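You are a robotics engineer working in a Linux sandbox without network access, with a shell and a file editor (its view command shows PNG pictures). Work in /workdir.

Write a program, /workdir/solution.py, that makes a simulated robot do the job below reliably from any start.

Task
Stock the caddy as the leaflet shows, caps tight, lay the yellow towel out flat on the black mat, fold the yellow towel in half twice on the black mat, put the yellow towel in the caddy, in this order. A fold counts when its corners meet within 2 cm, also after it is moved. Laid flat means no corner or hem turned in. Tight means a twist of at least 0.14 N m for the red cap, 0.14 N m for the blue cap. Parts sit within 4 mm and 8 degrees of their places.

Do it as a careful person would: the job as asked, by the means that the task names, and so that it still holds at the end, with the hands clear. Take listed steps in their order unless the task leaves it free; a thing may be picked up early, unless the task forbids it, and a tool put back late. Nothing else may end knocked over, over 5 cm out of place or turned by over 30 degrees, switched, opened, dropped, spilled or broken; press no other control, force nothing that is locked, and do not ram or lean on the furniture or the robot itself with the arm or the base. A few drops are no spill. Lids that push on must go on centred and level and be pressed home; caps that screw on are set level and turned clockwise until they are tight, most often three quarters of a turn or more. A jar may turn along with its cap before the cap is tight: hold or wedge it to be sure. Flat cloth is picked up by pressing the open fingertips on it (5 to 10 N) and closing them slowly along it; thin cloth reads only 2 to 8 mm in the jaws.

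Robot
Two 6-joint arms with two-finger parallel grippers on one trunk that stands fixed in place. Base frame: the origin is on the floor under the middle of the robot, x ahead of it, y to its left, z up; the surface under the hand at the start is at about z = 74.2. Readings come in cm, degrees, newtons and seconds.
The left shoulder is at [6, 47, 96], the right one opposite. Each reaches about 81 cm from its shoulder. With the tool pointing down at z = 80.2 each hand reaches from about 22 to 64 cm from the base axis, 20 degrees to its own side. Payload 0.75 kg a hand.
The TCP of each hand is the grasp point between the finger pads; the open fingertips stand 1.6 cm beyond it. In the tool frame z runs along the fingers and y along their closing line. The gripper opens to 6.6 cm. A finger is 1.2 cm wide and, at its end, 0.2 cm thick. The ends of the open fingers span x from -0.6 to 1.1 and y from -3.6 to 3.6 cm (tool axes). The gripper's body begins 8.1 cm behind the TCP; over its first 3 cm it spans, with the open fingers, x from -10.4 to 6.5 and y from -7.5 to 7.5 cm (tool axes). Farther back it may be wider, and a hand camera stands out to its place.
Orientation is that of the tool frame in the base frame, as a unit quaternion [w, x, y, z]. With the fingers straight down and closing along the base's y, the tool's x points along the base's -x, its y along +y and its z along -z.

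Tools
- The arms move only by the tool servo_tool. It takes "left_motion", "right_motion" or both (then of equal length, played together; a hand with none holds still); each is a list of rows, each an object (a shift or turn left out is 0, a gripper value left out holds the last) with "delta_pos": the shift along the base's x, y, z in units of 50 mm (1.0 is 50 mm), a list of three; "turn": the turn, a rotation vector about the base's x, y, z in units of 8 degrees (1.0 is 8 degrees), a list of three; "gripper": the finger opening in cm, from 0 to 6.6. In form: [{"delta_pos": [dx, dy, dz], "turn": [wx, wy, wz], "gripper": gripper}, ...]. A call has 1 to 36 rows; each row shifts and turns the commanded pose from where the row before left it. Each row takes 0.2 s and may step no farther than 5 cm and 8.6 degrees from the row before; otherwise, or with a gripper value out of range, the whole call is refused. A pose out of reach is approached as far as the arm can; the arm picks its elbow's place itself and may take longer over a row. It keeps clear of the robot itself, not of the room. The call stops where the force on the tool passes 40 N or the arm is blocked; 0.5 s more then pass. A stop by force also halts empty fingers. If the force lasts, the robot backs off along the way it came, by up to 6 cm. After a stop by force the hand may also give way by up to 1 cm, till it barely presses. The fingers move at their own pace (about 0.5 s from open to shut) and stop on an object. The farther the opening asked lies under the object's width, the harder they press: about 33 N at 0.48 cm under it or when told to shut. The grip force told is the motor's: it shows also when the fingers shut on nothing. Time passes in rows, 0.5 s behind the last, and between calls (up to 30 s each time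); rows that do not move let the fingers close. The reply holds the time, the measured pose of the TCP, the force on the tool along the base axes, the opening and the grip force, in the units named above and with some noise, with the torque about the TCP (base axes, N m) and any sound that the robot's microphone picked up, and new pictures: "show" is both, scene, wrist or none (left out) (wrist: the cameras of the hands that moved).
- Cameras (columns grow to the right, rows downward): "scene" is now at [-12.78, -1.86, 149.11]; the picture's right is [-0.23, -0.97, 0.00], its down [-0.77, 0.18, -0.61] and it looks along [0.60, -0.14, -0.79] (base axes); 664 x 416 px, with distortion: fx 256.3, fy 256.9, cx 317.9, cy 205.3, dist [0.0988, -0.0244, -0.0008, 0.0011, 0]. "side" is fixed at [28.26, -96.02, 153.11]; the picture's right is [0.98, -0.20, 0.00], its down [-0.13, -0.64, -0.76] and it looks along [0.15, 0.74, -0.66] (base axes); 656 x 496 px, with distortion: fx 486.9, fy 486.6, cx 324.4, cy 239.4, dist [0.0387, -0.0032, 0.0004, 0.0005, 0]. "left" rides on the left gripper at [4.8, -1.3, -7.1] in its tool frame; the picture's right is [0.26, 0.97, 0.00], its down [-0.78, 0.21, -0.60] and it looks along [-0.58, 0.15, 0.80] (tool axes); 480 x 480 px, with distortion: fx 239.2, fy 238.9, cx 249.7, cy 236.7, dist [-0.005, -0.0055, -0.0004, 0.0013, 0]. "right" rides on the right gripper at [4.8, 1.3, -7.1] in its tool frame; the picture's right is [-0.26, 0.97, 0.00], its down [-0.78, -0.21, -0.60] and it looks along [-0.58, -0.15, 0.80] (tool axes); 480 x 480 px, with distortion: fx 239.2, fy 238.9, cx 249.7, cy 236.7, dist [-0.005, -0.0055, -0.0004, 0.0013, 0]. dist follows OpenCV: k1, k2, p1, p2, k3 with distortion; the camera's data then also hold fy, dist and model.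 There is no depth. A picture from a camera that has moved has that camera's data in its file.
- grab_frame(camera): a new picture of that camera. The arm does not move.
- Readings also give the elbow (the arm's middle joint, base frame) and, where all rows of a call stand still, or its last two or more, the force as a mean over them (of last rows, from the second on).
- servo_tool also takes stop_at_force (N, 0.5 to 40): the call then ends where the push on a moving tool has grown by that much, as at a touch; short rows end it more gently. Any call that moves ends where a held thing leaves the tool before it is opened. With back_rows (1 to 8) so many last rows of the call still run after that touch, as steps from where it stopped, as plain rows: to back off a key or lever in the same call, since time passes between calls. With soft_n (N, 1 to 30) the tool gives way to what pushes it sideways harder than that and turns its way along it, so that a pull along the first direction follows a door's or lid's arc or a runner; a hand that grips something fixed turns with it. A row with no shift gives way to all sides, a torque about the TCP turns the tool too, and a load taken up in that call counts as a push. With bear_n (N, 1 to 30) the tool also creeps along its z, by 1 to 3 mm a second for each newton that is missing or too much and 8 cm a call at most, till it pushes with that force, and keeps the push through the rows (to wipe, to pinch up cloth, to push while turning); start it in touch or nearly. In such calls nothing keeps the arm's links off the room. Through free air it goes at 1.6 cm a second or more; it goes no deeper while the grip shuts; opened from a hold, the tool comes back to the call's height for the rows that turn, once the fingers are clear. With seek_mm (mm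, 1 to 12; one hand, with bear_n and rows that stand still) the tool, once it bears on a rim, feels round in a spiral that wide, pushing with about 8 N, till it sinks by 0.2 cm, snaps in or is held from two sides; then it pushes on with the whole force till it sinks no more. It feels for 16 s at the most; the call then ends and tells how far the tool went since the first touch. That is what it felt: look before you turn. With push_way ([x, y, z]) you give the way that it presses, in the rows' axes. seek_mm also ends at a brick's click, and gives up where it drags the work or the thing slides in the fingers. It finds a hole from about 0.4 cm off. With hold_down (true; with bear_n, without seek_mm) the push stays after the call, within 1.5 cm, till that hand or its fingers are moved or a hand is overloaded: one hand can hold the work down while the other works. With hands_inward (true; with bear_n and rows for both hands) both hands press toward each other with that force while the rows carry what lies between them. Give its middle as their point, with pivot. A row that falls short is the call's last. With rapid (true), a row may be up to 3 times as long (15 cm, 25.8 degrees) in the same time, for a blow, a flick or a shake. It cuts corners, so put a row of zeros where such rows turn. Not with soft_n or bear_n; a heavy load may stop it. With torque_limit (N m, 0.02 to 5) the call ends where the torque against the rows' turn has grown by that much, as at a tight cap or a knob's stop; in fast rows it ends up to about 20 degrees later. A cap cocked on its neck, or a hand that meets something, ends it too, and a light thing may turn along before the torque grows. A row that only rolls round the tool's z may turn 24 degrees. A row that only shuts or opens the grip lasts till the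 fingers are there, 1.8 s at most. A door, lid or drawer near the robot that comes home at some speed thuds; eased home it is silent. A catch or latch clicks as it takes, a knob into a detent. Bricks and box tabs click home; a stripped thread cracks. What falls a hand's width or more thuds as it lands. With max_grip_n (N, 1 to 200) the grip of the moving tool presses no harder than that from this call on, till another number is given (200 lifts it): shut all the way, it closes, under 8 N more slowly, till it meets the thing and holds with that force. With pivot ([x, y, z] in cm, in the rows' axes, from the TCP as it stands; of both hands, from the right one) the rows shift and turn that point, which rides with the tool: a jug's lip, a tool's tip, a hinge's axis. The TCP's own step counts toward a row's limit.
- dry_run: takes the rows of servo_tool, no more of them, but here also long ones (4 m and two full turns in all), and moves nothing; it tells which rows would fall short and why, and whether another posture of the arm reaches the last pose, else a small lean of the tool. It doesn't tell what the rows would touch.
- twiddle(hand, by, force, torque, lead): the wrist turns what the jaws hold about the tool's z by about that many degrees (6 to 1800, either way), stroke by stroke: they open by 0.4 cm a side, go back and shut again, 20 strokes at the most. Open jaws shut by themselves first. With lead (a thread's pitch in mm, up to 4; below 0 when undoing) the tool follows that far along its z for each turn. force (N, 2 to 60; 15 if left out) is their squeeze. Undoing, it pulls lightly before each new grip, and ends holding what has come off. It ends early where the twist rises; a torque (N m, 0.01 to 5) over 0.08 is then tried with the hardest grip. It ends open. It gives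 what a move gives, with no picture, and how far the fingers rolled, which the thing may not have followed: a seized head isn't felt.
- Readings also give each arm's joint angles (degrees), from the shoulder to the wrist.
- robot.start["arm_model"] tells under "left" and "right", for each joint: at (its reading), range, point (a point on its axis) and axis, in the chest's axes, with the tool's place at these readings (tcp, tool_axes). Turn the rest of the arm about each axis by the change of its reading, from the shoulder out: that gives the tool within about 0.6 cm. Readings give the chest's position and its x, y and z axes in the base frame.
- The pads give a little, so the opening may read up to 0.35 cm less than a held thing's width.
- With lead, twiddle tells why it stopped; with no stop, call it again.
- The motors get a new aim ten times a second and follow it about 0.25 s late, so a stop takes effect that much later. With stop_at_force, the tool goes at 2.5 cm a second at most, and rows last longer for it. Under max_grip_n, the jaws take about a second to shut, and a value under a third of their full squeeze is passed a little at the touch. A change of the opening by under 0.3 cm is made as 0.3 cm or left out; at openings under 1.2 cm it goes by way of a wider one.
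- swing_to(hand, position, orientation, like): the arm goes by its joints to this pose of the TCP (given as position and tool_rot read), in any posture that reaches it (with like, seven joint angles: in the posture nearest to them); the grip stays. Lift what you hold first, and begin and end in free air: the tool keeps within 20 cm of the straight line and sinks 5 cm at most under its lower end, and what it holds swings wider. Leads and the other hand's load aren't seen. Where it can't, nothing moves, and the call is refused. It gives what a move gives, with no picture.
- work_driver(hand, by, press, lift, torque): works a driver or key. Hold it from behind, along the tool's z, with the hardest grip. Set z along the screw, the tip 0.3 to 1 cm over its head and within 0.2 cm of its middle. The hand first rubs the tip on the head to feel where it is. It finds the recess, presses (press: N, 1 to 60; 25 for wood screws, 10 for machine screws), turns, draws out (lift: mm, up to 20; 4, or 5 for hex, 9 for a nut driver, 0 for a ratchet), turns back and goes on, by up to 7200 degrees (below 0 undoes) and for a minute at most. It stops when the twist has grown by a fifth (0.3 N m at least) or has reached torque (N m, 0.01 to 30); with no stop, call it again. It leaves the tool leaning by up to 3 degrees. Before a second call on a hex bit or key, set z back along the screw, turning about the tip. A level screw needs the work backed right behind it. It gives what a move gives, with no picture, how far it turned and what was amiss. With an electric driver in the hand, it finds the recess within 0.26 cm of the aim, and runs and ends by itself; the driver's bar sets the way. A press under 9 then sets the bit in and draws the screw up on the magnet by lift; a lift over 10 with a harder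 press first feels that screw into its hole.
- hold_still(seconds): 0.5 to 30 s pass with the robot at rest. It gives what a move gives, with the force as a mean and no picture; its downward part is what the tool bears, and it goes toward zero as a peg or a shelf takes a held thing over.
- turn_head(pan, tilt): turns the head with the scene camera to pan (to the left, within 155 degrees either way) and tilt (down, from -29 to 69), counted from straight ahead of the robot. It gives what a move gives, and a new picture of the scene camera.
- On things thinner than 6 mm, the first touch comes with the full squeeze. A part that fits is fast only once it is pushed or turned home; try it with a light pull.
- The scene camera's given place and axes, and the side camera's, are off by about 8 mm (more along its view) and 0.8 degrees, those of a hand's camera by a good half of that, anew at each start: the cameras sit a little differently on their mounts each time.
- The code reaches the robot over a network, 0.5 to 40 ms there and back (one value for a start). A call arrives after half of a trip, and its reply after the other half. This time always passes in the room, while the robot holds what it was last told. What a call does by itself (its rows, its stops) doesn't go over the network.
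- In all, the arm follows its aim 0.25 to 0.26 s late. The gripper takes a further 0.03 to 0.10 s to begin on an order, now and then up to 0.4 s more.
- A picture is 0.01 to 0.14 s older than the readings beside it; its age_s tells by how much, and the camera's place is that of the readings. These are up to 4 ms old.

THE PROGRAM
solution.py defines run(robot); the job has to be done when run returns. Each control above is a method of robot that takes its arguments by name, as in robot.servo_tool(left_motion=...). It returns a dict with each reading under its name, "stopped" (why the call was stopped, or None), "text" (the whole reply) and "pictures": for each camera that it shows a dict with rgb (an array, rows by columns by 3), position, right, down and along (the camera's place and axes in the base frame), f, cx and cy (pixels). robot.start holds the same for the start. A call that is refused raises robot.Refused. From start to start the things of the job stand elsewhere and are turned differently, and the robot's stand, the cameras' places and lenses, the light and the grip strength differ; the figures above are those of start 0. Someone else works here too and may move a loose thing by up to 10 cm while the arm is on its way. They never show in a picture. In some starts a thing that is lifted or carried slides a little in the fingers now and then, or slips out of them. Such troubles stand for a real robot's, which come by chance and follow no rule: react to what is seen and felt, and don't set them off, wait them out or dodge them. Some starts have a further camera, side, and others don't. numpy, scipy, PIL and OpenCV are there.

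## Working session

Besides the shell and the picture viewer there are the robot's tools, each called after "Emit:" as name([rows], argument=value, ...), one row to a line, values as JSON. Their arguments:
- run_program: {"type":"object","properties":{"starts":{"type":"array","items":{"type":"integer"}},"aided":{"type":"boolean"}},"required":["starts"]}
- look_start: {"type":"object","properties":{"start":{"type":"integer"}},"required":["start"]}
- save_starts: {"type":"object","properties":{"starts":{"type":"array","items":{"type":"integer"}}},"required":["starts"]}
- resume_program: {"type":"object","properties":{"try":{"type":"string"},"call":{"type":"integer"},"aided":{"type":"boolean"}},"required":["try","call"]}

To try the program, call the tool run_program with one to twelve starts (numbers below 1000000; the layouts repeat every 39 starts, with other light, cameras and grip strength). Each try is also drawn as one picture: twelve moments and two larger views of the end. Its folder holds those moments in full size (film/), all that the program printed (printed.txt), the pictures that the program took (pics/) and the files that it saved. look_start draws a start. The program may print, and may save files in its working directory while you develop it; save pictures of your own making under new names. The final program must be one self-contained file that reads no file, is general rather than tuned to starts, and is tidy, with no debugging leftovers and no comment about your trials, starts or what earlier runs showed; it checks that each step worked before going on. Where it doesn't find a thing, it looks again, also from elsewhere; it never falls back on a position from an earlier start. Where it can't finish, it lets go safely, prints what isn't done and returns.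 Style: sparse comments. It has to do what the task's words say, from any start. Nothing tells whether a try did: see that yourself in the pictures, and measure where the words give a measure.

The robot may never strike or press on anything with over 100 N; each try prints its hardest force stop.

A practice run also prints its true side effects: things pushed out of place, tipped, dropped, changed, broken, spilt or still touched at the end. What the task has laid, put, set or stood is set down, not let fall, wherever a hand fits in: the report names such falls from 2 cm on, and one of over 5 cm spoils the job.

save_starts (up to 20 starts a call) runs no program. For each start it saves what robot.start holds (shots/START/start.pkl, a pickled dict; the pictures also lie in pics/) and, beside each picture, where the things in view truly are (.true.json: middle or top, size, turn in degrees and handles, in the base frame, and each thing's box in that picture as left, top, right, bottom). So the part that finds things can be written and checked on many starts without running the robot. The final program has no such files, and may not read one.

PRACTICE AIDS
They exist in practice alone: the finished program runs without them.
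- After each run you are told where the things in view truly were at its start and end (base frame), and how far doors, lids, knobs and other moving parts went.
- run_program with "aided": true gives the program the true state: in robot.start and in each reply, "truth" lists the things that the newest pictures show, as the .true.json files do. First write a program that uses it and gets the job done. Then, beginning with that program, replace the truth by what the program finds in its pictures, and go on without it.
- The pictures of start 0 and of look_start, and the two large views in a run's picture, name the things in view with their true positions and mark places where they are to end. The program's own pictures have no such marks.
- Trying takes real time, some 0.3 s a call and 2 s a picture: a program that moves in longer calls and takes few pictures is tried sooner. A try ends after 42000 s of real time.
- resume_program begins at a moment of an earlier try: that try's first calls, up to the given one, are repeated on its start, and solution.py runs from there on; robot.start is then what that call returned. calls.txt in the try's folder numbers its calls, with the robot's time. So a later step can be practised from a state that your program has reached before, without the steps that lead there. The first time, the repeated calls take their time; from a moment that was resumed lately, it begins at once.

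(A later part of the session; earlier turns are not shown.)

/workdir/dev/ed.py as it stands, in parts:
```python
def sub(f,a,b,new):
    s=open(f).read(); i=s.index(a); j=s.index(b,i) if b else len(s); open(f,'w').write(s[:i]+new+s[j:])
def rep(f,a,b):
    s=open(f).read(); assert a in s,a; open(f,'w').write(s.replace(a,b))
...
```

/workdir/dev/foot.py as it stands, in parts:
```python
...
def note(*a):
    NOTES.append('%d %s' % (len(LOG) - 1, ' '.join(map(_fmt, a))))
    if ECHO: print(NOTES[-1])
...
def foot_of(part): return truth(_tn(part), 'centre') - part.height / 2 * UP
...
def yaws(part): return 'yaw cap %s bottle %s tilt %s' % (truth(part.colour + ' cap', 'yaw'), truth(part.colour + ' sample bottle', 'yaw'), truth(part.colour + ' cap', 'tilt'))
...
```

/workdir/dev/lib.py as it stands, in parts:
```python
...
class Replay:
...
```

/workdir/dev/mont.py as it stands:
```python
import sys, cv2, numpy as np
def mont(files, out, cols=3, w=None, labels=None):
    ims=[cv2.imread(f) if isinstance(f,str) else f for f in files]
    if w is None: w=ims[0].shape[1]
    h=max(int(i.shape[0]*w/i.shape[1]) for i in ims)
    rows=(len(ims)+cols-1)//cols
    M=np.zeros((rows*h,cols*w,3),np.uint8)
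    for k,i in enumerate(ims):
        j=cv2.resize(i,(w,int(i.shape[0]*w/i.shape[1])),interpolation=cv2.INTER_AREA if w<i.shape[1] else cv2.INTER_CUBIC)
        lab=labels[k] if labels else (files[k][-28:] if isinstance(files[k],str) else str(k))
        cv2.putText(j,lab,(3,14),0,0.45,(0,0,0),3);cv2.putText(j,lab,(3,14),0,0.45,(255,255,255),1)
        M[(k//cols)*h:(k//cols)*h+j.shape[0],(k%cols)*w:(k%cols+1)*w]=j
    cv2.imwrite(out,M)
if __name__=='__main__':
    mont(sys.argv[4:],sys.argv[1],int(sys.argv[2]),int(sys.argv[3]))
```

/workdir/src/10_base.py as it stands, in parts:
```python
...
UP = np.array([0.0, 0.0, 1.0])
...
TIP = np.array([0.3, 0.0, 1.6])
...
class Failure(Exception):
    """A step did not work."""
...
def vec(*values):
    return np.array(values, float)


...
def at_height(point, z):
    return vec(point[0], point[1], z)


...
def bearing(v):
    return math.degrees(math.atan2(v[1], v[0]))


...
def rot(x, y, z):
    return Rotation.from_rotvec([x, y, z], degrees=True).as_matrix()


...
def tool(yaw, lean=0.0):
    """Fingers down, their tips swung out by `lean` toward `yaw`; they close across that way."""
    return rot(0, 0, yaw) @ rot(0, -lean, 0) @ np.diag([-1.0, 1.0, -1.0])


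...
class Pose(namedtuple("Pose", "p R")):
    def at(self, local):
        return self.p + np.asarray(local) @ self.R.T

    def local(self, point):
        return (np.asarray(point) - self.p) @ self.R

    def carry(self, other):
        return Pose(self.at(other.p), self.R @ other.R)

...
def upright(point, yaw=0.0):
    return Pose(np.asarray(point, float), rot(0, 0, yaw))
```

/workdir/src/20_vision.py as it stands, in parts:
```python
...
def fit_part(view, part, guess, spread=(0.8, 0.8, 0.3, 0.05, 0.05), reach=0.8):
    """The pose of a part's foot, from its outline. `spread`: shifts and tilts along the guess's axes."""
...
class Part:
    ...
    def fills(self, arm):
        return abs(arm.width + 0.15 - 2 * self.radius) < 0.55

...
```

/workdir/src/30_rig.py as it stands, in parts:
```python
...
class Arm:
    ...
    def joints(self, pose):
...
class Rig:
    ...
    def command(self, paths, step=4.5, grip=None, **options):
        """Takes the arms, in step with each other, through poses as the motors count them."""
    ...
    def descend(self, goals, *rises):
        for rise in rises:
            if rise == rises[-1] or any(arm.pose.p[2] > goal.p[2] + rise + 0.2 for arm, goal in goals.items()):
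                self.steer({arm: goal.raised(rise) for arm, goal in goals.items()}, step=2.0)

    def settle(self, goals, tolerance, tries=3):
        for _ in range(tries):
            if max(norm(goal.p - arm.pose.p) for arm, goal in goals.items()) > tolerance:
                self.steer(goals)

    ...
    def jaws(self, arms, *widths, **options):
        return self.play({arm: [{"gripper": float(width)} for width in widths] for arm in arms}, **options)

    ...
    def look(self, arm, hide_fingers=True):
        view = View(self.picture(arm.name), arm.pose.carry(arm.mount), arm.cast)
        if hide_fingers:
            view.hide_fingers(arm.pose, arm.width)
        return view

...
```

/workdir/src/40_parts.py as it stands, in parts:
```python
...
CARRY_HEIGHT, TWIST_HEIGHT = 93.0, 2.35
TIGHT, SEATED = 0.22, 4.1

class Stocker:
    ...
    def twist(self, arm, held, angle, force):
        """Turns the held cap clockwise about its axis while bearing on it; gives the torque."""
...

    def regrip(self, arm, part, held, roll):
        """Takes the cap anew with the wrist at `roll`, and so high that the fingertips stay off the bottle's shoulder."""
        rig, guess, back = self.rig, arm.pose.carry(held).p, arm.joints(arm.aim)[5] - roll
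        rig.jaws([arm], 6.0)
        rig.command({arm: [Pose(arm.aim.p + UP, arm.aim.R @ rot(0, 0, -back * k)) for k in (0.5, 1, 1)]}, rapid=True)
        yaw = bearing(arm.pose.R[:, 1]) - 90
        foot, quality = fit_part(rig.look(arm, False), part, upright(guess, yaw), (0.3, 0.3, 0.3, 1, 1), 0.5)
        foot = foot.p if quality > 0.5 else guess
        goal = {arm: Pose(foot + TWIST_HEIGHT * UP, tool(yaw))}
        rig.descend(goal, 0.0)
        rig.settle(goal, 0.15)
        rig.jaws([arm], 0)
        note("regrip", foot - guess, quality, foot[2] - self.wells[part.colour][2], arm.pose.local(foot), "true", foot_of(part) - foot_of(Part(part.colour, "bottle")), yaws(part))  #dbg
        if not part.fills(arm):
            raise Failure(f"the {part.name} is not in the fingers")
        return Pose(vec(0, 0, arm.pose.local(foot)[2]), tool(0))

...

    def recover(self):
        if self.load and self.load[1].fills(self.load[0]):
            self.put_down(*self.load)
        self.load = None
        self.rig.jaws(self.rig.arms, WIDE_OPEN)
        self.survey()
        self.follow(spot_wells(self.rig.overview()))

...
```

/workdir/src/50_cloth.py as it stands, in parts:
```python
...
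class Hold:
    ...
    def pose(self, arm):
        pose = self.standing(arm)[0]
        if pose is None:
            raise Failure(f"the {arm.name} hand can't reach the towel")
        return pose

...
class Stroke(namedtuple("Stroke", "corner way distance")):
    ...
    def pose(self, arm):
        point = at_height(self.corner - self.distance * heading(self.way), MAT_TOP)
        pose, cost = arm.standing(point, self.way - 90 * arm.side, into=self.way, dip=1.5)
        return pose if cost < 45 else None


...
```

```bash
cd /workdir && cut -c1-150 runs/038_start26/notes.txt | sed -n 1,60p; grep -n -E "above|FAIL|survey|hover" runs/036_start13/notes.txt | cut -c1-150 | head -30; cat dev/wv.py
```

```text
9 mount left [5.10 -0.57 -6.77]
16 mount right [5.01 1.50 -7.08]
16 cal [-0.01 0.12 -0.38 0.70 0.57 0.09 -0.12 0.33 -0.20 0.49 -0.12 0.49 -2.26 -2.34 3.41 -0.91 -0.12 -0.12 0.94 -0.31 -1.36] 1.00 [0.49 -0.38 0.00]
16 OPT {'rounds': 8, 'tries': 1, 'late': 800, 'iron1': 0, 'tuck': 1}
18 survey red bottle [0.50 -0.30 0.00] 0.94
18 survey blue bottle [1.60 0.30 0.00] 0.89
18 survey red cap [0.60 -0.30 0.00] 0.97
18 survey blue cap [0.40 -0.40 0.00] 0.96
20 above left red bottle coarse [-0.26 0.34 0.45] 0.97 err [0.76 -0.39 -0.45] 0.90
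22 hover [0.78 -0.38 -0.34] 0.86
24 grasp [0.06 -0.07 0.07 0.20 0.21 0.24]
27 hand left red bottle 4.68 [0.18 0.03 5.64] [-0.12 2.66] 0.83 0.83 err [0.53 -0.22 -0.17]
29 hand left red bottle 4.68 [0.18 0.02 5.64] [-0.04 -0.13] 0.86 0.86 err [0.64 -0.33 -0.11]
31 put [-0.00 0.07 -0.10]
36 above right red bottle coarse [0.00 -0.25 0.01] 1.00 err [0.85 0.02 -0.21] 0.92
38 hover [0.79 -0.00 -0.10] 0.88
40 grasp [-0.07 0.19 0.15 -0.08 0.12 0.06]
44 hand right red bottle 4.68 [0.21 -0.02 5.80] [-0.01 1.85] 0.90 0.90 err [0.72 -0.22 0.03]
46 hand right red bottle 4.68 [0.21 -0.02 5.81] [0.09 -0.04] 0.65 0.65 err [0.28 -0.53 0.11]
46 well [0.19 -0.52 0.08] 1.02
49 hand right red bottle 4.68 [0.20 -0.02 5.83] [0.13 0.04] 0.67 0.67 err [0.33 -0.55 0.04]
49 well [0.21 -0.52 0.06] 1.05 off [0.04 0.08 2.13] true [-0.07 0.11 2.15]
52 down [-0.04 0.07 -0.66]
54 hand right red bottle 4.68 [0.21 -0.07 5.80] [-0.51 0.08] 0.71 0.71 err [0.38 -0.65 0.06]
54 home [0.10 -0.02 -3.25] [-1.2, -0.6, 8.8]
57 seated [0.05 0.02 -3.33] 0.79 true [-0.07 0.01 -3.25] 0.0
60 above left blue bottle coarse [-0.31 0.30 0.36] 0.92 err [0.66 -0.25 -0.36] 0.98
62 hover [0.64 -0.25 -0.33] 0.95
64 grasp [0.09 0.09 -0.01 0.00 -0.20 0.22]
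67 hand left blue bottle 4.68 [0.31 0.05 5.77] [0.10 1.63] 0.83 0.83 err [0.59 -0.21 -0.18]
69 hand left blue bottle 4.68 [0.31 0.04 5.77] [-0.06 0.11] 0.87 0.87 err [0.58 -0.25 -0.06]
71 put [0.03 -0.09 -0.08]
76 above right blue bottle coarse [0.16 -0.11 0.03] 0.97 err [-2.37 4.57 -0.33] 0.87
78 hover [-6.15 9.62 1.65] 0.02
80 above right blue bottle coarse [-0.22 -0.31 -0.01] 0.70 err [-2.05 1.82 1.71] 0.11
82 above right blue bottle coarse [0.23 0.09 0.19] 0.70 err [-2.25 0.67 1.51] 0.06
84 hover [-2.36 0.65 1.41] 0.06
86 above right blue bottle coarse [-0.02 0.09 0.27] 0.70 err [-2.00 0.68 1.43] 0.08
88 hover [-2.36 0.59 1.35] 0.07
88 FAIL the blue bottle won't stay put
91 survey blue bottle [15.20 -51.10 1.70] 0.69
91 survey red cap [0.20 -0.30 0.00] 0.96
91 survey blue cap [0.40 -0.40 0.00] 0.96
94 above right blue bottle coarse [-0.08 -0.09 0.34] 0.53 err [16.03 -52.51 1.36] 0.23
96 hover [16.04 -52.46 1.47] 0.27
98 above right blue bottle coarse [-0.27 -0.14 0.06] 0.56 err [15.97 -52.46 1.64] 0.17
100 hover [15.93 -52.41 1.98] 0.23
102 above right blue bottle coarse [-0.19 -0.06 0.14] 0.66 err [15.89 -45.54 1.56] 0.17
104 above right blue bottle coarse [0.14 -0.63 0.20] 0.67 err [12.06 -50.47 1.50] 0.14
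104 FAIL the blue bottle won't stay put
107 survey blue bottle [15.20 -51.10 1.70] 0.69
107 survey red cap [0.20 -0.30 0.00] 0.96
107 survey blue cap [0.40 -0.40 0.00] 0.96
110 above right blue bottle coarse [-0.19 -0.37 0.32] 0.55 err [16.39 -52.48 1.38] 0.18
112 hover [16.21 -52.55 1.48] 0.20
114 above right blue bottle coarse [0.12 -0.02 0.04] 0.67 err [15.83 -45.58 1.66] 0.20
116 above right blue bottle coarse [0.13 -0.64 0.08] 0.76 err [12.07 -50.46 1.62] 0.14
118 above right blue bottle coarse [0.11 -0.01 0.25] 0.58 err [15.34 -52.59 1.45] 0.10
118 FAIL the blue bottle won't stay put
121 survey blue bottle [15.20 -51.10 1.70] 0.69
5:18 survey red bottle [1.10 0.80 0.00] 0.99
6:18 survey blue bottle [1.00 1.00 0.00] 0.96
7:18 survey red cap [0.30 0.10 0.00] 0.96
8:18 survey blue cap [0.70 0.40 0.00] 0.91
9:20 above left red bottle coarse [-0.31 0.31 0.24] 0.99 err [0.91 0.49 -0.24] 0.82
10:22 hover [0.89 0.47 -0.09] 0.89
15:36 above right red bottle coarse [-0.34 -0.64 0.13] 0.85 err [0.67 5.54 -0.63] 0.73
16:38 hover [0.37 11.14 1.57] 0.00
17:40 above right red bottle coarse [0.16 -0.25 0.08] 0.81 err [-0.38 3.26 1.62] 0.07
18:42 above right red bottle coarse [-0.29 -0.21 0.16] 0.77 err [-0.19 2.22 1.54] 0.07
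19:44 hover [0.15 2.23 1.44] 0.08
20:46 above right red bottle coarse [-0.08 -0.62 -0.05] 0.74 err [-0.39 2.63 1.75] 0.11
21:48 hover [-0.07 2.62 1.68] 0.05
22:48 FAIL the red bottle won't stay put
23:51 survey red bottle [-0.10 3.10 1.70] 0.78
24:51 survey blue bottle [1.00 1.00 0.00] 0.96
25:51 survey red cap [0.30 0.10 0.00] 0.96
26:51 survey blue cap [0.70 0.40 0.00] 0.91
27:54 above right red bottle coarse [0.46 0.02 0.09] 0.75 err [-0.81 2.08 1.61] 0.14
28:56 hover [-1.21 2.14 1.55] 0.08
29:58 above right red bottle coarse [-0.17 -0.50 -0.08] 0.75 err [-0.18 2.60 1.78] 0.08
30:60 hover [-0.02 2.69 1.80] 0.04
31:62 above right red bottle coarse [-0.04 -0.52 -0.13] 0.76 err [-0.31 2.62 1.83] 0.08
32:64 hover [-0.07 2.64 1.94] 0.06
33:66 above right red bottle coarse [-0.21 -0.41 -0.11] 0.74 err [-0.39 2.51 1.81] 0.09
34:68 hover [-0.16 2.62 1.75] 0.06
35:68 FAIL the red bottle won't stay put
36:71 survey red bottle [-0.10 3.10 1.70] 0.78
37:71 survey blue bottle [1.00 1.00 0.00] 0.96
38:71 survey red cap [0.30 0.10 0.00] 0.96
# usage: wv.py run_start n n n ... : raw pictures of these calls
exec(open('/workdir/dev/lib.py').read())
r=Replay(sys.argv[1]); fs=[];lab=[]
for a in sys.argv[2:]:
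    for (n,c),f in r.files.items():
        if n==int(a): fs.append(f); lab.append(f'{n} {c}')
mont(fs,'v/a.png',int(os.environ.get('C',4)),int(os.environ.get('W',400)),lab)
```

```bash
cd /workdir && python3 - <<'E'
exec(open('/workdir/dev/lib.py').read())
fs=[];lab=[]
for run,ns in (('038_start26',(78,80,86,91)),('036_start13',(38,40,46,51))):
    r=Replay(run)
    for n in ns:
        for (k,c),f in r.files.items():
            if k==n: fs.append(f); lab.append(f'{n} {c}')
mont(fs,'v/a.png',4,440,lab)
E
```

```text
(no output)
```

View /workdir/v/a.png

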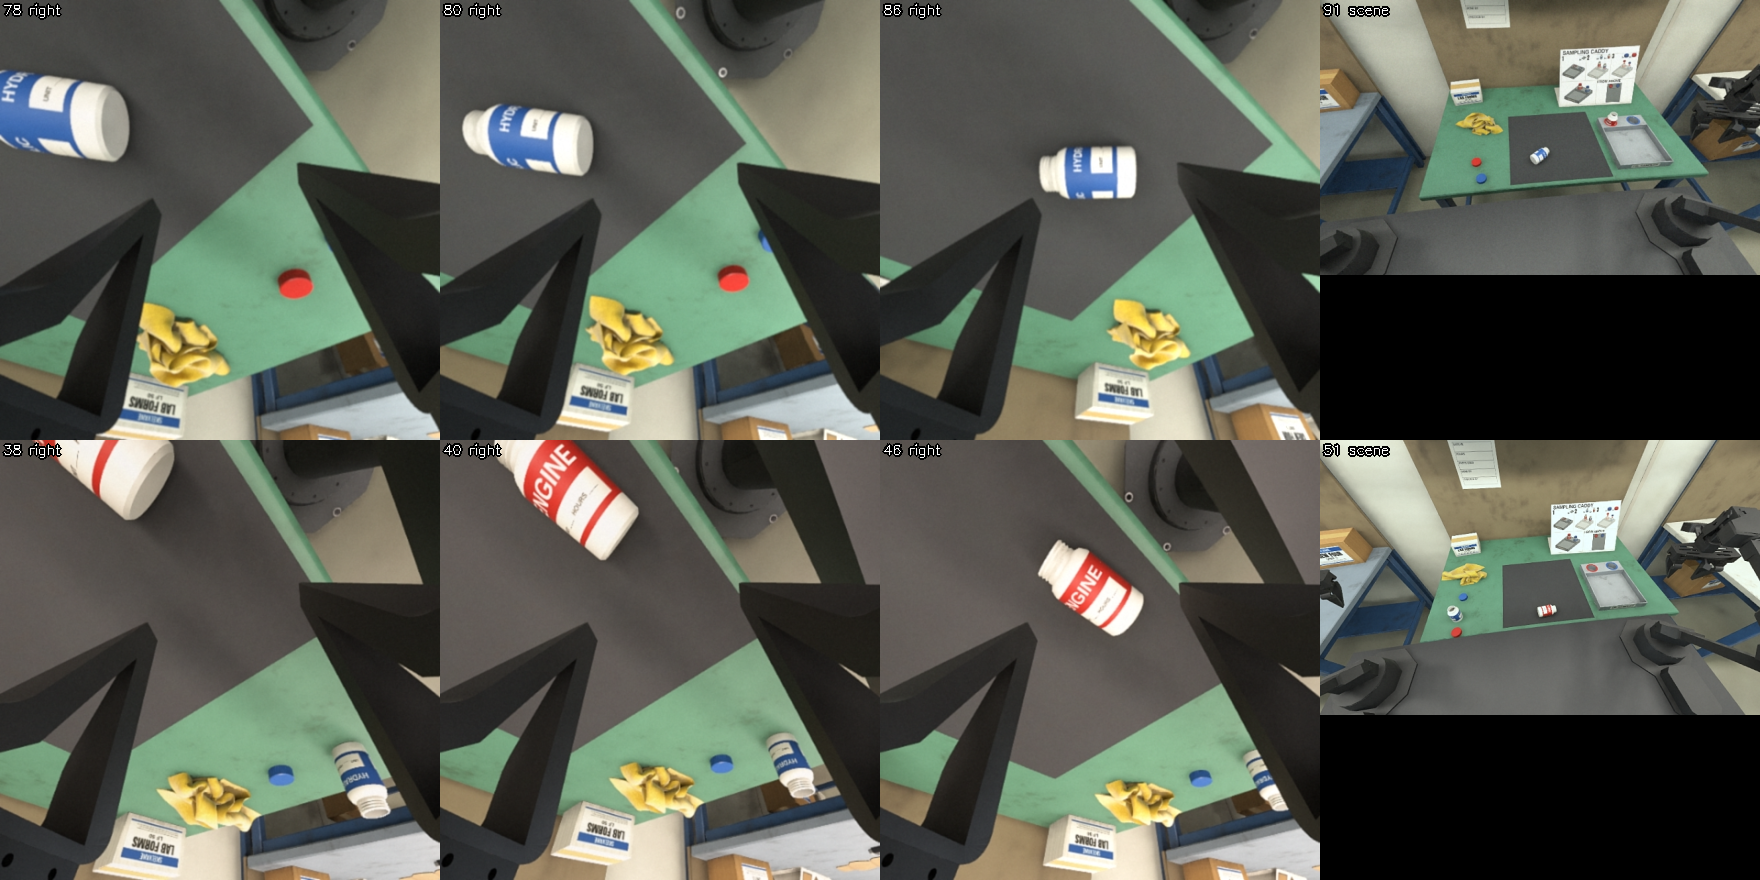

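```bash
cd /workdir && for s in 23 25 28 29 30 31 8; do echo == $s; grep -E "^[0-9]+ (state|tidied|inspect|FAIL|LATE|folded|second)" runs/038_start$s/notes.txt | sed -E 's/ own .*//; s/\[[-0-9. ]*74\.40\]//' | awk '{ if ($2=="inspect") printf "   i%s:%s/%d(%s)", substr($3,1,1), $4, $5, $7; else printf "\n%s", $0 }' | cut -c1-230; echo; done
```

```text
== 23

275 state 253.44 -14.04 [24.10 9.76 18.99 8.81] [85.36 142.07 135.05 119.27] 4.08 False None
344 second  -5.23 125.70 29.68
370 state 805.69 6.14 [25.90 25.85 30.73 28.93] [123.95 97.64 110.50 130.96] 2.93 False None
481 second  7.86 143.24 25.75
508 state 852.94 5.19 [24.31 31.14 26.00 32.85] [116.93 134.47 105.82 111.67] 1.10 True None
578 second  15.69 154.93 29.18
605 state 962.25 5.71 [30.20 27.75 30.53 30.05] [144.99 133.89 105.24 119.27] 2.00 False None   il:0.04/91(0.86)   ir:0.84/116(0.86)   ir:1.17/136(0.96)   ir:1.49/139(0.96)   il:0.87/111(0.96)   ir:1.28/134(0.96)   il:0.24/102(0.9
653 tidied False 1051.19 5.44 [30.65 29.63 31.25 32.19] 1.87 open 0.97 top 75.7
653 LATE
683 state 1083.56 0.88 [31.25 32.04 30.76 31.27] [134.47 127.45 125.12 132.13] 1.39 True None   il:0.35/109(0.98)   ir:0.57/125(0.98)   il:0.85/123(0.98)   ir:0.37/114(0.98)   il:0.39/108(0.99)
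703 tidied True 1093.12 1.30 [31.77 31.56 30.76 32.02] 1.40 open 0.99 top 75.5
703 LATE
758 folded 558.94 1.45 [15.52 32.53 15.27 32.52] 0.95 [30.50 -19.75] [63.00 -18.25] [62.25 -3.00] [29.75 -4.25]
820 folded 230.31 -1.97 [16.16 14.00 13.50 11.96] 1.57 [36.75 -21.50] [50.75 -21.25] [50.75 -7.75] [39.00 -5.50]

== 25

268 state 207.06 8.62 [22.32 15.50 17.20 4.19] [109.33 80.68 135.05 137.39] 1.80 False None
338 second  -8.02 113.42 27.44
366 state 1050.12 0.00 [31.79 30.52 30.02 30.01] [129.21 142.65 117.51 119.27] 2.35 False None   il:0.51/107(0.97)   ir:2.54/68(0.97)   ir:0.60/75(0.97)   il:0.27/103(0.97)   ir:0.67/110(0.97)
386 tidied False 1051.50 1.19 [31.27 32.27 30.79 29.75] 2.06 open 0.97 top 76.7
415 state 1060.44 -0.54 [29.78 29.88 32.25 31.25] [146.16 124.53 125.12 117.51] 2.14 False None   il:0.35/113(0.96)   ir:0.35/94(0.96)   il:0.38/108(0.96)   ir:2.25/118(0.96)   ir:1.64/123(0.97)   ir:1.90/129(0.97)
447 tidied False 1073.81 1.66 [29.53 32.25 31.31 31.56] 1.59 open 0.97 top 75.3
477 state 1072.00 0.51 [31.75 31.03 31.00 31.25] [122.78 144.99 126.28 125.12] 1.56 False None   il:0.35/114(0.98)   ir:2.29/156(0.98)   ir:0.94/122(0.97)   il:0.29/107(0.97)   ir:0.16/96(0.97)
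497 tidied False 1071.88 0.50 [31.75 32.55 30.80 31.01] 1.63 open 0.97 top 76.6
526 state 1094.75 0.00 [31.75 33.00 31.50 32.50] [111.08 119.85 114.01 120.44] 0.75 False None   il:0.22/108(0.99)   ir:0.28/102(0.99)   il:0.36/107(0.99)   ir:0.22/98(0.99)
534 tidied True 1094.69 0.00 [31.75 33.00 31.50 32.50] 0.75 open 0.99 top 75.4
566 state 1044.12 -1.47 [30.02 30.85 31.55 31.52] [128.04 125.70 113.42 124.53] 1.31 True None   il:0.29/105(0.95)   ir:0.48/108(0.95)   il:0.39/104(0.95)   ir:1.13/129(0.95)   ir:0.00/99(0.96)
586 tidied True 1055.44 -1.64 [31.06 31.79 31.55 31.52] 1.04 open 0.96 top 75.5
641 folded 566.12 6.42 [15.63 32.75 14.00 34.34] 1.60 [32.50 -20.50] [65.00 -16.50] [64.75 -2.50] [30.50 -5.00]
703 folded 233.56 0.00 [15.52 11.25 14.56 15.07] 1.22 [38.75 -22.75] [50.00 -23.00] [53.00 -8.75] [38.00 -7.25]
703 FAIL the fold is not even

== 28

271 state 230.19 -8.13 [20.43 14.56 17.75 6.73] [99.39 123.95 119.85 164.29] 2.04 False None
337 second  -21.16 116.35 26.42
366 state 920.94 0.00 [29.85 27.50 27.54 31.55] [138.56 77.17 116.35 121.61] 1.83 False None
398 state 1098.44 -3.99 [31.39 33.34 31.03 31.62] [127.45 123.36 125.70 130.96] 1.30 True None   il:0.40/109(1.0)   ir:0.46/125(1.0)   il:0.29/108(1.0)   ir:0.57/115(1.0)
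406 tidied True 1098.31 -4.04 [31.10 33.34 31.03 32.10] 1.30 open 1.0 top 75.5
442 folded 564.56 1.07 [15.55 32.77 15.00 33.75] 1.46 [32.00 -19.75] [64.75 -18.75] [64.50 -3.75] [30.75 -4.25]
504 folded 251.75 -1.55 [15.57 15.76 14.26 13.77] 1.92 [37.25 -22.00] [53.00 -21.50] [52.50 -7.25] [38.75 -6.50]

== 29

240 state 226.06 17.59 [23.83 15.05 17.68 5.06] [105.82 117.51 120.44 127.45] 2.61 False None
311 second  -4.39 105.24 31.14
339 state 1061.44 -1.76 [32.35 33.25 30.01 31.60] [111.67 127.45 108.75 106.41] 1.29 False None   il:0.23/107(0.97)   ir:0.95/145(0.97)   ir:0.17/114(0.97)   il:0.85/98(0.97)   ir:0.17/95(0.97)   il:0.27/98(0.98)
371 tidied True 1071.19 -1.91 [32.28 33.02 31.01 32.33] 0.84 open 0.98 top 75.3
401 state 1093.75 2.12 [31.54 32.52 32.04 32.55] [121.61 112.84 108.75 111.08] 0.87 True None   il:0.35/111(1.0)   ir:0.41/118(1.0)   il:0.57/99(1.0)   ir:0.21/102(1.0)
409 tidied True 1093.69 2.10 [31.54 32.52 32.04 32.55] 0.89 open 1.0 top 75.5
465 folded 551.44 -0.65 [14.76 33.02 15.52 33.25] 1.06 [30.50 -18.00] [63.50 -19.25] [64.25 -3.75] [31.00 -3.25]
527 folded 217.50 0.00 [15.50 14.00 14.30 12.81] 1.56 [37.50 -21.25] [51.50 -21.25] [50.25 -7.00] [37.50 -5.75]

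== 30

234 state 206.00 -30.07 [17.69 10.11 18.05 12.20] [151.42 118.10 88.87 97.64] 2.53 False None
305 second  -6.85 111.08 32.03
332 state 1013.56 -3.18 [31.75 32.80 31.00 28.59] [112.84 115.18 99.98 109.33] 1.35 False None   il:0.57/88(0.94)   ir:0.12/105(0.94)   il:0.68/104(0.94)   ir:0.12/97(0.94)
340 tidied False 1012.75 -3.18 [31.47 33.03 30.75 28.82] 1.47 open 0.94 top 76.1
369 state 964.69 0.00 [31.76 30.25 31.75 29.25] [121.02 92.37 95.30 119.27] 1.22 False None   il:0.30/98(0.91)   ir:0.00/94(0.91)   il:0.46/107(0.91)   ir:0.28/102(0.91)
377 tidied False 965.38 0.00 [31.76 30.25 31.50 29.51] 1.25 open 0.91 top 76.5
406 state 1069.12 0.49 [31.75 31.76 31.50 32.00] [121.02 117.51 111.08 119.85] 1.05 False None   il:0.43/128(0.98)   ir:0.48/109(0.98)   il:0.71/118(0.98)   ir:0.29/104(0.98)
414 tidied True 1069.44 0.49 [31.75 32.02 31.25 32.00] 1.05 open 0.98 top 75.5
444 state 1082.38 0.86 [31.26 32.27 32.27 31.81] [121.61 114.01 110.50 121.02] 1.12 True None   il:0.37/108(1.0)   ir:0.36/109(1.0)   il:1.20/130(1.0)   ir:0.35/107(1.0)   il:0.08/99(1.0)
464 tidied True 1092.25 0.00 [32.01 32.00 32.75 32.25] 0.78 open 1.0 top 75.4
499 folded 551.00 -1.06 [15.75 32.25 15.02 32.77] 0.92 [29.50 -18.75] [61.75 -19.00] [62.50 -4.00] [29.75 -3.00]
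571 folded 226.44 0.00 [15.50 13.51 14.25 14.11] 1.46 [37.25 -20.75] [50.75 -21.25] [51.00 -7.00] [37.00 -5.25]

== 31

213 state 238.44 7.77 [25.03 13.81 17.11 5.59] [117.51 122.78 105.24 127.45] 5.36 False None
280 second  -9.48 105.24 29.50
308 state 853.88 4.71 [27.36 29.07 28.86 29.21] [116.93 81.85 102.31 129.21] 2.39 False None
399 second  5.47 136.22 27.94
427 state 1015.62 -2.05 [30.26 30.10 29.53 32.16] [145.58 98.22 139.15 115.76] 2.03 False None   il:1.16/117(0.93)   ir:0.11/95(0.93)   il:0.94/103(0.93)   il:0.29/107(0.93)   ir:0.85/138(0.93)   ir:0.72/129(0.93)
459 tidied True 1011.81 -1.08 [30.76 30.07 30.00 31.37] 1.36 open 0.93 top 76.1
489 state 1066.19 -1.91 [30.30 32.10 30.78 31.56] [135.64 137.98 127.45 122.19] 1.37 True None   il:0.46/110(0.97)   ir:0.65/131(0.97)   il:0.36/106(0.97)   ir:0.64/118(0.97)
497 tidied True 1066.12 -1.91 [30.54 32.06 30.76 31.30] 1.39 open 0.97 top 75.8
553 folded 555.06 4.26 [15.95 31.89 15.03 33.33] 0.85 [33.25 -21.75] [65.00 -18.75] [64.00 -3.75] [30.75 -6.00]
614 folded 290.56 0.00 [16.00 15.51 16.50 15.00] 2.70 [35.25 -23.50] [50.75 -24.00] [50.50 -7.50] [35.50 -7.50]

== 8

256 state 208.94 -10.89 [22.32 11.19 13.50 7.63] [105.82 150.84 150.84 132.13] 2.88 False None
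325 second  -6.65 119.27 26.88
354 state 832.56 -2.18 [27.19 29.53 26.78 27.54] [121.02 105.82 118.68 130.96] 3.95 False None
446 second  -0.78 114.59 30.50
473 state 991.88 -1.91 [30.00 30.30 28.29 31.69] [135.05 83.02 129.79 116.35] 1.81 False None   il:1.86/104(0.92)   ir:0.35/52(0.92)   il:0.81/112(0.92)   il:0.25/100(0.92)   ir:1.13/125(0.92)   ir:0.99/135(0.93)
505 tidied False 996.44 -2.58 [30.50 30.53 28.80 31.89] 1.40 open 0.93 top 76.2
535 state 1061.88 -2.10 [31.32 32.52 31.30 29.77] [119.27 130.38 108.16 149.09] 2.25 False None   il:0.10/105(0.98)   ir:0.57/116(0.98)   il:2.11/138(0.98)   ir:0.30/108(0.98)   il:1.42/119(0.99)   il:1.32/112(0.99)
567 tidied False 1077.94 -2.20 [30.30 32.53 31.27 32.00] 1.34 open 0.99 top 75.1
596 state 1067.75 0.00 [31.25 32.51 29.00 31.89] [125.70 125.12 133.30 112.84] 2.29 False None   il:2.22/141(0.99)   ir:0.14/108(0.99)   il:1.12/131(0.99)   il:1.12/112(0.98)   il:0.22/102(0.98)   ir:0.54/115(0.98)
628 tidied True 1063.94 0.00 [31.25 32.51 30.25 31.80] 1.12 open 0.98 top 75.8
628 LATE
669 state 1077.31 1.40 [30.53 32.00 31.58 31.04] [128.62 120.44 136.22 121.61] 1.32 True None   il:1.29/142(0.97)   ir:0.29/105(0.97)   il:0.91/116(0.97)   ir:0.85/135(0.97)   il:0.24/99(0.98)   ir:0.60/122(0.98)
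693 tidied True 1089.62 0.60 [31.52 32.25 31.81 31.25] 1.37 open 0.98 top 76.1
693 LATE
760 folded 550.94 2.01 [15.57 32.06 14.75 33.52] 1.14 [31.50 -22.00] [63.50 -20.00] [63.50 -5.25] [30.00 -6.50]
822 folded 235.25 -1.91 [15.55 11.77 14.88 12.59] 2.67 [36.00 -24.00] [47.75 -24.75] [49.75 -10.00] [37.25 -8.50]
```

```bash
cd /workdir && for s in 23 28 29 30 31 8; do echo == $s; grep -E "@peeled" -B7 runs/038_start$s/notes.txt | grep -E "grip|peeled|pressed|find" | cut -c1-190; done; python3 - <<'E'
exec(open('/workdir/dev/lib.py').read())
fs=[];lab=[]
for s in (23,28,29,30,31,8):
    r=Replay(f'038_start{s}')
    L=open(r.dir+'/notes.txt').read().split('\n')
    k=[i for i,l in enumerate(L) if '@peeled' in l][-1]
    n=int(L[k].split()[0]); m=int([l for l in L[:k] if ' find ' in l][-1].split()[0])
    for j in (m,n):
        fs.append(r.files[j,'right']); lab.append(f'{s}: {j}')
mont(fs,'v/a.png',4,420,lab)
E
```

```text
== 23
823 find bunch [48.96 -21.94 74.40] [-1.79 -0.69 0.00] -1.49 115.06
828 pressed [-0.20 0.02 -0.28] [47.32 -19.98 74.48]
831 grip [-1.64 1.96 0.00] 0.83 9.60
833 @peeled right open 0.15 top 84.5 own [[45.9,-21.0,83.9],[46.5,-21.1,84.1],[45.7,-20.7,82.8],[46.3,-21.4,81.5]]
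== 28
507 find bunch [50.49 -22.53 74.40] [-2.51 -1.03 0.00] 2.35 128.25
512 pressed [-0.19 0.01 -0.24] [48.83 -20.58 74.44]
515 grip [-1.66 1.95 0.00] 0.55 24.20
517 @peeled right open 0.19 top 84.8 own [[48.7,-22.9,81.0],[48.6,-21.8,84.8],[48.1,-22.7,84.6],[49.7,-23.5,75.3]]
== 29
530 find bunch [49.26 -21.39 74.40] [-2.24 -0.14 0.00] 1.30 122.26
535 pressed [0.01 -0.01 -0.03] [47.35 -19.47 74.23]
538 grip [-1.91 1.91 0.00] 0.44 32.40
540 @peeled right open 0.14 top 85.4 own [[45.8,-20.2,82.1],[46.2,-20.0,80.4],[46.1,-20.8,82.0],[45.3,-20.0,84.8]]
== 30
574 find bunch [49.46 -20.94 74.40] [-1.29 0.31 0.00] 2.65 116.37
579 pressed [0.01 -0.01 -0.17] [47.54 -19.02 74.37]
582 grip [-1.92 1.92 0.00] 0.65 24.50
584 @peeled right open 0.15 top 86.2 own [[46.2,-20.5,83.9],[47.4,-22.2,79.3],[45.7,-19.7,83.0],[45.8,-20.0,85.2]]
== 31
617 find bunch [50.80 -24.25 74.40] [0.05 -0.25 0.00] -0.14 108.32
622 pressed [-0.06 0.03 -0.11] [48.96 -22.37 74.32]
625 grip [-1.84 1.88 0.00] 0.62 22.90
627 @peeled right open 0.2 top 82.7 own [[47.9,-22.6,81.4],[49.4,-24.0,81.7],[49.8,-23.8,81.2],[47.7,-22.4,81.4]]
== 8
825 find bunch [48.39 -24.46 74.40] [0.64 0.29 0.00] 4.32 116.18
830 pressed [-0.15 -0.02 -0.40] [46.71 -22.47 74.60]
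833 grip [-1.68 2.00 0.00] 0.47 33.10
835 @peeled right open 0.19 top 84.3 own [[46.2,-25.8,74.3],[44.4,-23.0,82.2],[42.0,-21.5,84.3],[41.3,-20.7,81.9]]
```

View /workdir/v/a.png

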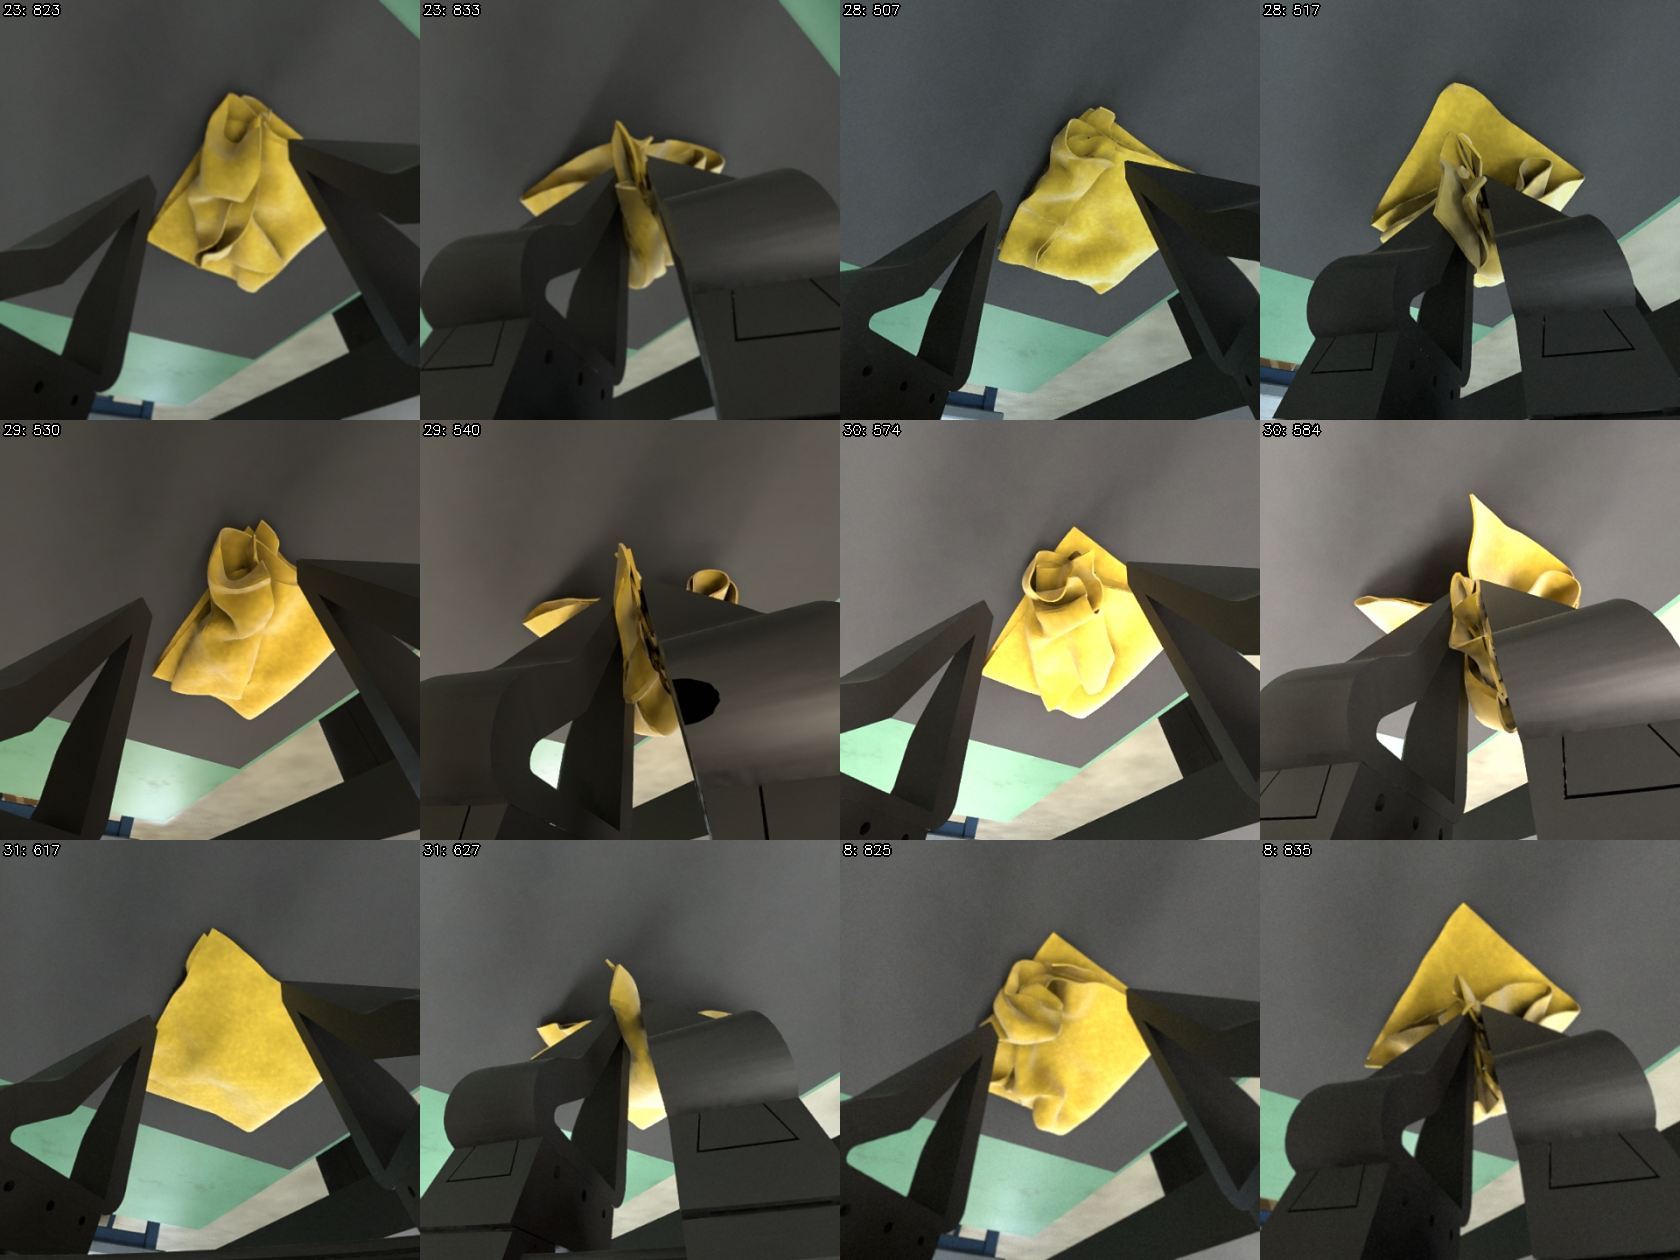

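```bash
cd /workdir && cat dev/ed.py && cp src/50_cloth.py dev/cloth_v10.py && cp src/40_parts.py dev/parts_v038.py && python3 - <<'E'
exec(open('/workdir/dev/ed.py').read())
# ---- caps
sub(P,'    def regrip(self','    def recover(self):','''    def regrip(self, arm, part, held, foot, roll):
        """Takes the cap anew with the wrist at `roll`, and so high that the fingertips stay off the bottle's shoulder."""
        rig, back = self.rig, arm.joints(arm.aim)[5] - roll
        guess = at_height((foot + arm.pose.carry(held).p) / 2, foot[2] - 0.1)
        rig.jaws([arm], 6.0)
        rig.command({arm: [Pose(arm.aim.p + UP, arm.aim.R @ rot(0, 0, -back * k)) for k in (0.5, 1, 1)]}, rapid=True)
        view, yaw = rig.look(arm, False), bearing(arm.pose.R[:, 1]) - 90
        for spread, reach in ((0.3, 0.5), (0.8, 1.0)):
            (foot, _), quality = fit_part(view, part, upright(guess, yaw), (spread, spread, 0.3, 1, 1), reach)
            if quality > 0.5:
                break
        else:
            raise Failure(f"the {part.name} doesn't sit on its bottle")
        goal = {arm: Pose(foot + TWIST_HEIGHT * UP, tool(yaw))}
        rig.descend(goal, 0.0)
        rig.settle(goal, 0.15)
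        rig.jaws([arm], 0)
        note("regrip", foot - guess, quality, foot[2] - self.wells[part.colour][2], arm.pose.local(foot), "true", foot_of(part) - foot_of(Part(part.colour, "bottle")), yaws(part))  #dbg
        if not part.fills(arm):
            raise Failure(f"the {part.name} is not in the fingers")
        return Pose(vec(0, 0, arm.pose.local(foot)[2]), tool(0)), foot

    def tighten(self, arm, part, held):
        """Runs the cap down its two turns. Bearing on it then wedges the bottle in its well, so that it takes the twist."""
        foot = arm.pose.carry(held).p
        self.rig.jaws([arm], 0, max_grip_n=200)
        self.twist(arm, held, 150, 6)
        for _ in range(2):
            held, foot = self.regrip(arm, part, held, foot, -160)
            self.twist(arm, held, 304, 6)
        for force in (14, 16, 18, 18, 18):
            held, foot = self.regrip(arm, part, held, foot, -60)
            torque = max(self.twist(arm, held, 40, force) for _ in range(2))
            note("tight", torque, foot[2] - self.wells[part.colour][2], arm.pose.at(TIP)[2] - foot[2])  #dbg
            if force > 14 and torque > TIGHT and foot[2] < self.wells[part.colour][2] + SEATED:
                return foot
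        raise Failure(f"the {part.name} doesn't get tight")

''')
rep(P,'TIGHT, SEATED = 0.22, 4.1','TIGHT, SEATED = 0.2, 4.1')
E
grep -h " tight " runs/038_*/notes.txt | awk '{print $3,$4}' | tr '\n' ';'; echo; grep -h -E "^[0-9]+ on " runs/038_*/notes.txt | cut -c1-70 | head -30
```

```text
def sub(f,a,b,new):
    s=open(f).read(); i=s.index(a); j=s.index(b,i) if b else len(s); open(f,'w').write(s[:i]+new+s[j:])
def rep(f,a,b):
    s=open(f).read(); assert a in s,a; open(f,'w').write(s.replace(a,b))
B,V,G,P,C,M=['/workdir/src/'+n+'.py' for n in('10_base','20_vision','30_rig','40_parts','50_cloth','90_main')]
0.20 3.87;0.34 3.85;0.39 3.86;0.27 3.89;-0.04 3.14;0 2.71;0.14 3.93;0.30 3.91;0.27 3.94;0.34 3.93;0.47 2.97;0.19 3.95;0.27 3.65;0.21 3.86;0.15 3.86;0.38 3.07;0.18 3.85;0.26 3.85;0.45 3.85;0.50 3.87;0.29 3.92;0.17 3.90;0.21 3.87;0.35 3.90;0.31 3.88;0.31 3.07;0.16 3.90;0.20 3.89;0.26 3.89;0.26 3.91;0.38 3.90;0.21 3.89;0 2.96;0.16 3.89;0.25 3.89;0.18 3.92;0.13 3.89;0.14 3.91;0.30 3.04;0.18 3.94;0.23 3.91;0.29 3.94;0.24 3.91;0.28 3.89;0.28 3.88;0.27 3.91;0.34 3.84;0.18 3.88;0.22 3.89;0.28 3.87;0.20 3.89;0.32 3.88;0.40 3.03;0.17 3.89;0.11 3.90;0.17 3.92;0.17 3.90;0.43 2.88;
139 on [0.14 -0.01 -0.21] true [-0.10 0.10 7.90] yaw cap 174.0 bottle 
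129 on [0.16 -0.02 -0.76] true [0.00 0.00 7.90] yaw cap -29.0 bottle 5
233 on [0.19 -0.01 -0.57] true [0.10 0.10 7.90] yaw cap -1.0 bottle -1
135 on [0.13 0.09 -0.44] true [0.00 0.00 7.90] yaw cap 31.0 bottle -11
132 on [0.14 -0.00 -0.46] true [0.00 0.00 7.90] yaw cap -178.0 bottle 
198 on [0.02 0.02 -0.61] true [0.00 0.10 7.90] yaw cap -31.0 bottle -5
138 on [0.31 -0.02 -0.66] true [0.00 0.00 7.90] yaw cap 26.0 bottle -1
131 on [0.05 0.01 -0.53] true [0.00 0.00 7.90] yaw cap -161.0 bottle 3
208 on [0.27 -0.08 -0.72] true [0.00 0.00 7.90] yaw cap -134.0 bottle 
131 on [0.21 0.06 -0.74] true [0.00 0.10 7.90] yaw cap -69.0 bottle 16
204 on [0.17 -0.02 -0.91] true [0.10 0.00 7.90] yaw cap 74.0 bottle -1
131 on [0.24 0.04 -0.76] true [-0.10 0.00 7.90] yaw cap -140.0 bottle 
198 on [0.45 0.04 -0.71] true [0.30 0.00 7.90] yaw cap -92.0 bottle -1
131 on [0.09 -0.08 -0.50] true [0.00 0.00 7.90] yaw cap 132.0 bottle -
181 on [0.14 0.02 -0.55] true [0.10 0.00 8.00] yaw cap 10.0 bottle -15
113 on [0.06 0.14 -0.42] true [0.00 0.00 7.90] yaw cap -168.0 bottle -
179 on [0.04 -0.03 -0.41] true [0.00 0.00 7.90] yaw cap 82.0 bottle 74
134 on [0.10 0.07 -0.62] true [0.00 0.00 7.90] yaw cap -22.0 bottle -1
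```

```bash
cd /workdir && for d in runs/038_*; do echo -n "${d#runs/038_start}: "; grep -E " twist (40|150) " $d/notes.txt | awk '{ if ($3==150) printf " || "; else printf "%s:%s/%s ", $4,$5,$10 }' | cut -c1-330; echo; done
```

```text
22:  || 14:0.20/15 14:0.33/16 16:0.34/16 16:0.40/17 18:0.39/22 18:0.44/18 20:0.35/22 20:0.27/21 22:0.30/18 22:-0.04/18 24:-0.01/3 24:0.02/-2 

23:  || 14:0.24/13 14:0.14/16 16:0.30/17 16:0.30/18 18:0.38/22 18:0.27/17 20:0.37/20 20:0.34/17 22:0.47/22 22:0.60/25  || 14:0.24/16 14:0.19/13 16:0.44/18 16:0.27/16 

24:  || 14:0.21/13 14:0.24/17 16:0.15/15 16:0.29/19 18:0.45/17 18:0.38/21 20:0.18/19 20:0.25/18 22:0.26/25 22:0.35/22 24:0.46/28 24:0.45/25 24:0.53/25 24:0.50/25 

25:  || 14:0.32/14 14:0.29/16  || 14:0.17/17 14:0.33/17 16:0.21/15 16:0.33/20 18:0.35/16 18:0.48/20 20:0.31/15 20:0.47/20 22:0.31/19 22:0.49/21 

26: 
27:  || 14:0.16/14 14:0.21/15 16:0.25/14 16:0.20/16 18:0.26/18 18:0.51/21 20:0.26/19 20:0.37/21 22:0.38/23 22:0.41/22 24:0.33/21 24:0.21/23 24:0.09/20 24:-0.02/-4 

28:  || 14:0.16/14 14:0.20/16 16:0.25/17 16:0.27/19  || 14:0.22/15 14:0.18/14 16:0.13/16 16:0.33/17 18:0.14/13 18:0.27/17 20:0.30/20 20:0.36/19 

29:  || 14:0.18/16 14:0.39/14 16:0.23/17 16:0.36/16  || 14:0.34/15 14:0.29/14 

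30:  || 14:0.27/15 14:0.24/15  || 14:0.31/17 14:0.28/17 

31:  || 14:0.28/13 14:0.30/16  || 14:0.29/15 14:0.27/14 

8:  || 14:0.35/14 14:0.34/16  || 14:0.18/14 14:0.31/14 16:0.29/16 16:0.22/14 18:0.28/17 18:0.29/18 20:0.20/18 20:0.48/21 22:0.32/17 22:0.44/22 24:0.40/22 24:0.44/22 

9:  || 14:0.17/15 14:0.22/16 16:0.11/15 16:0.29/18 18:0.17/14 18:0.31/17 20:0.17/15 20:0.51/19 22:0.45/22 22:0.43/24 
```

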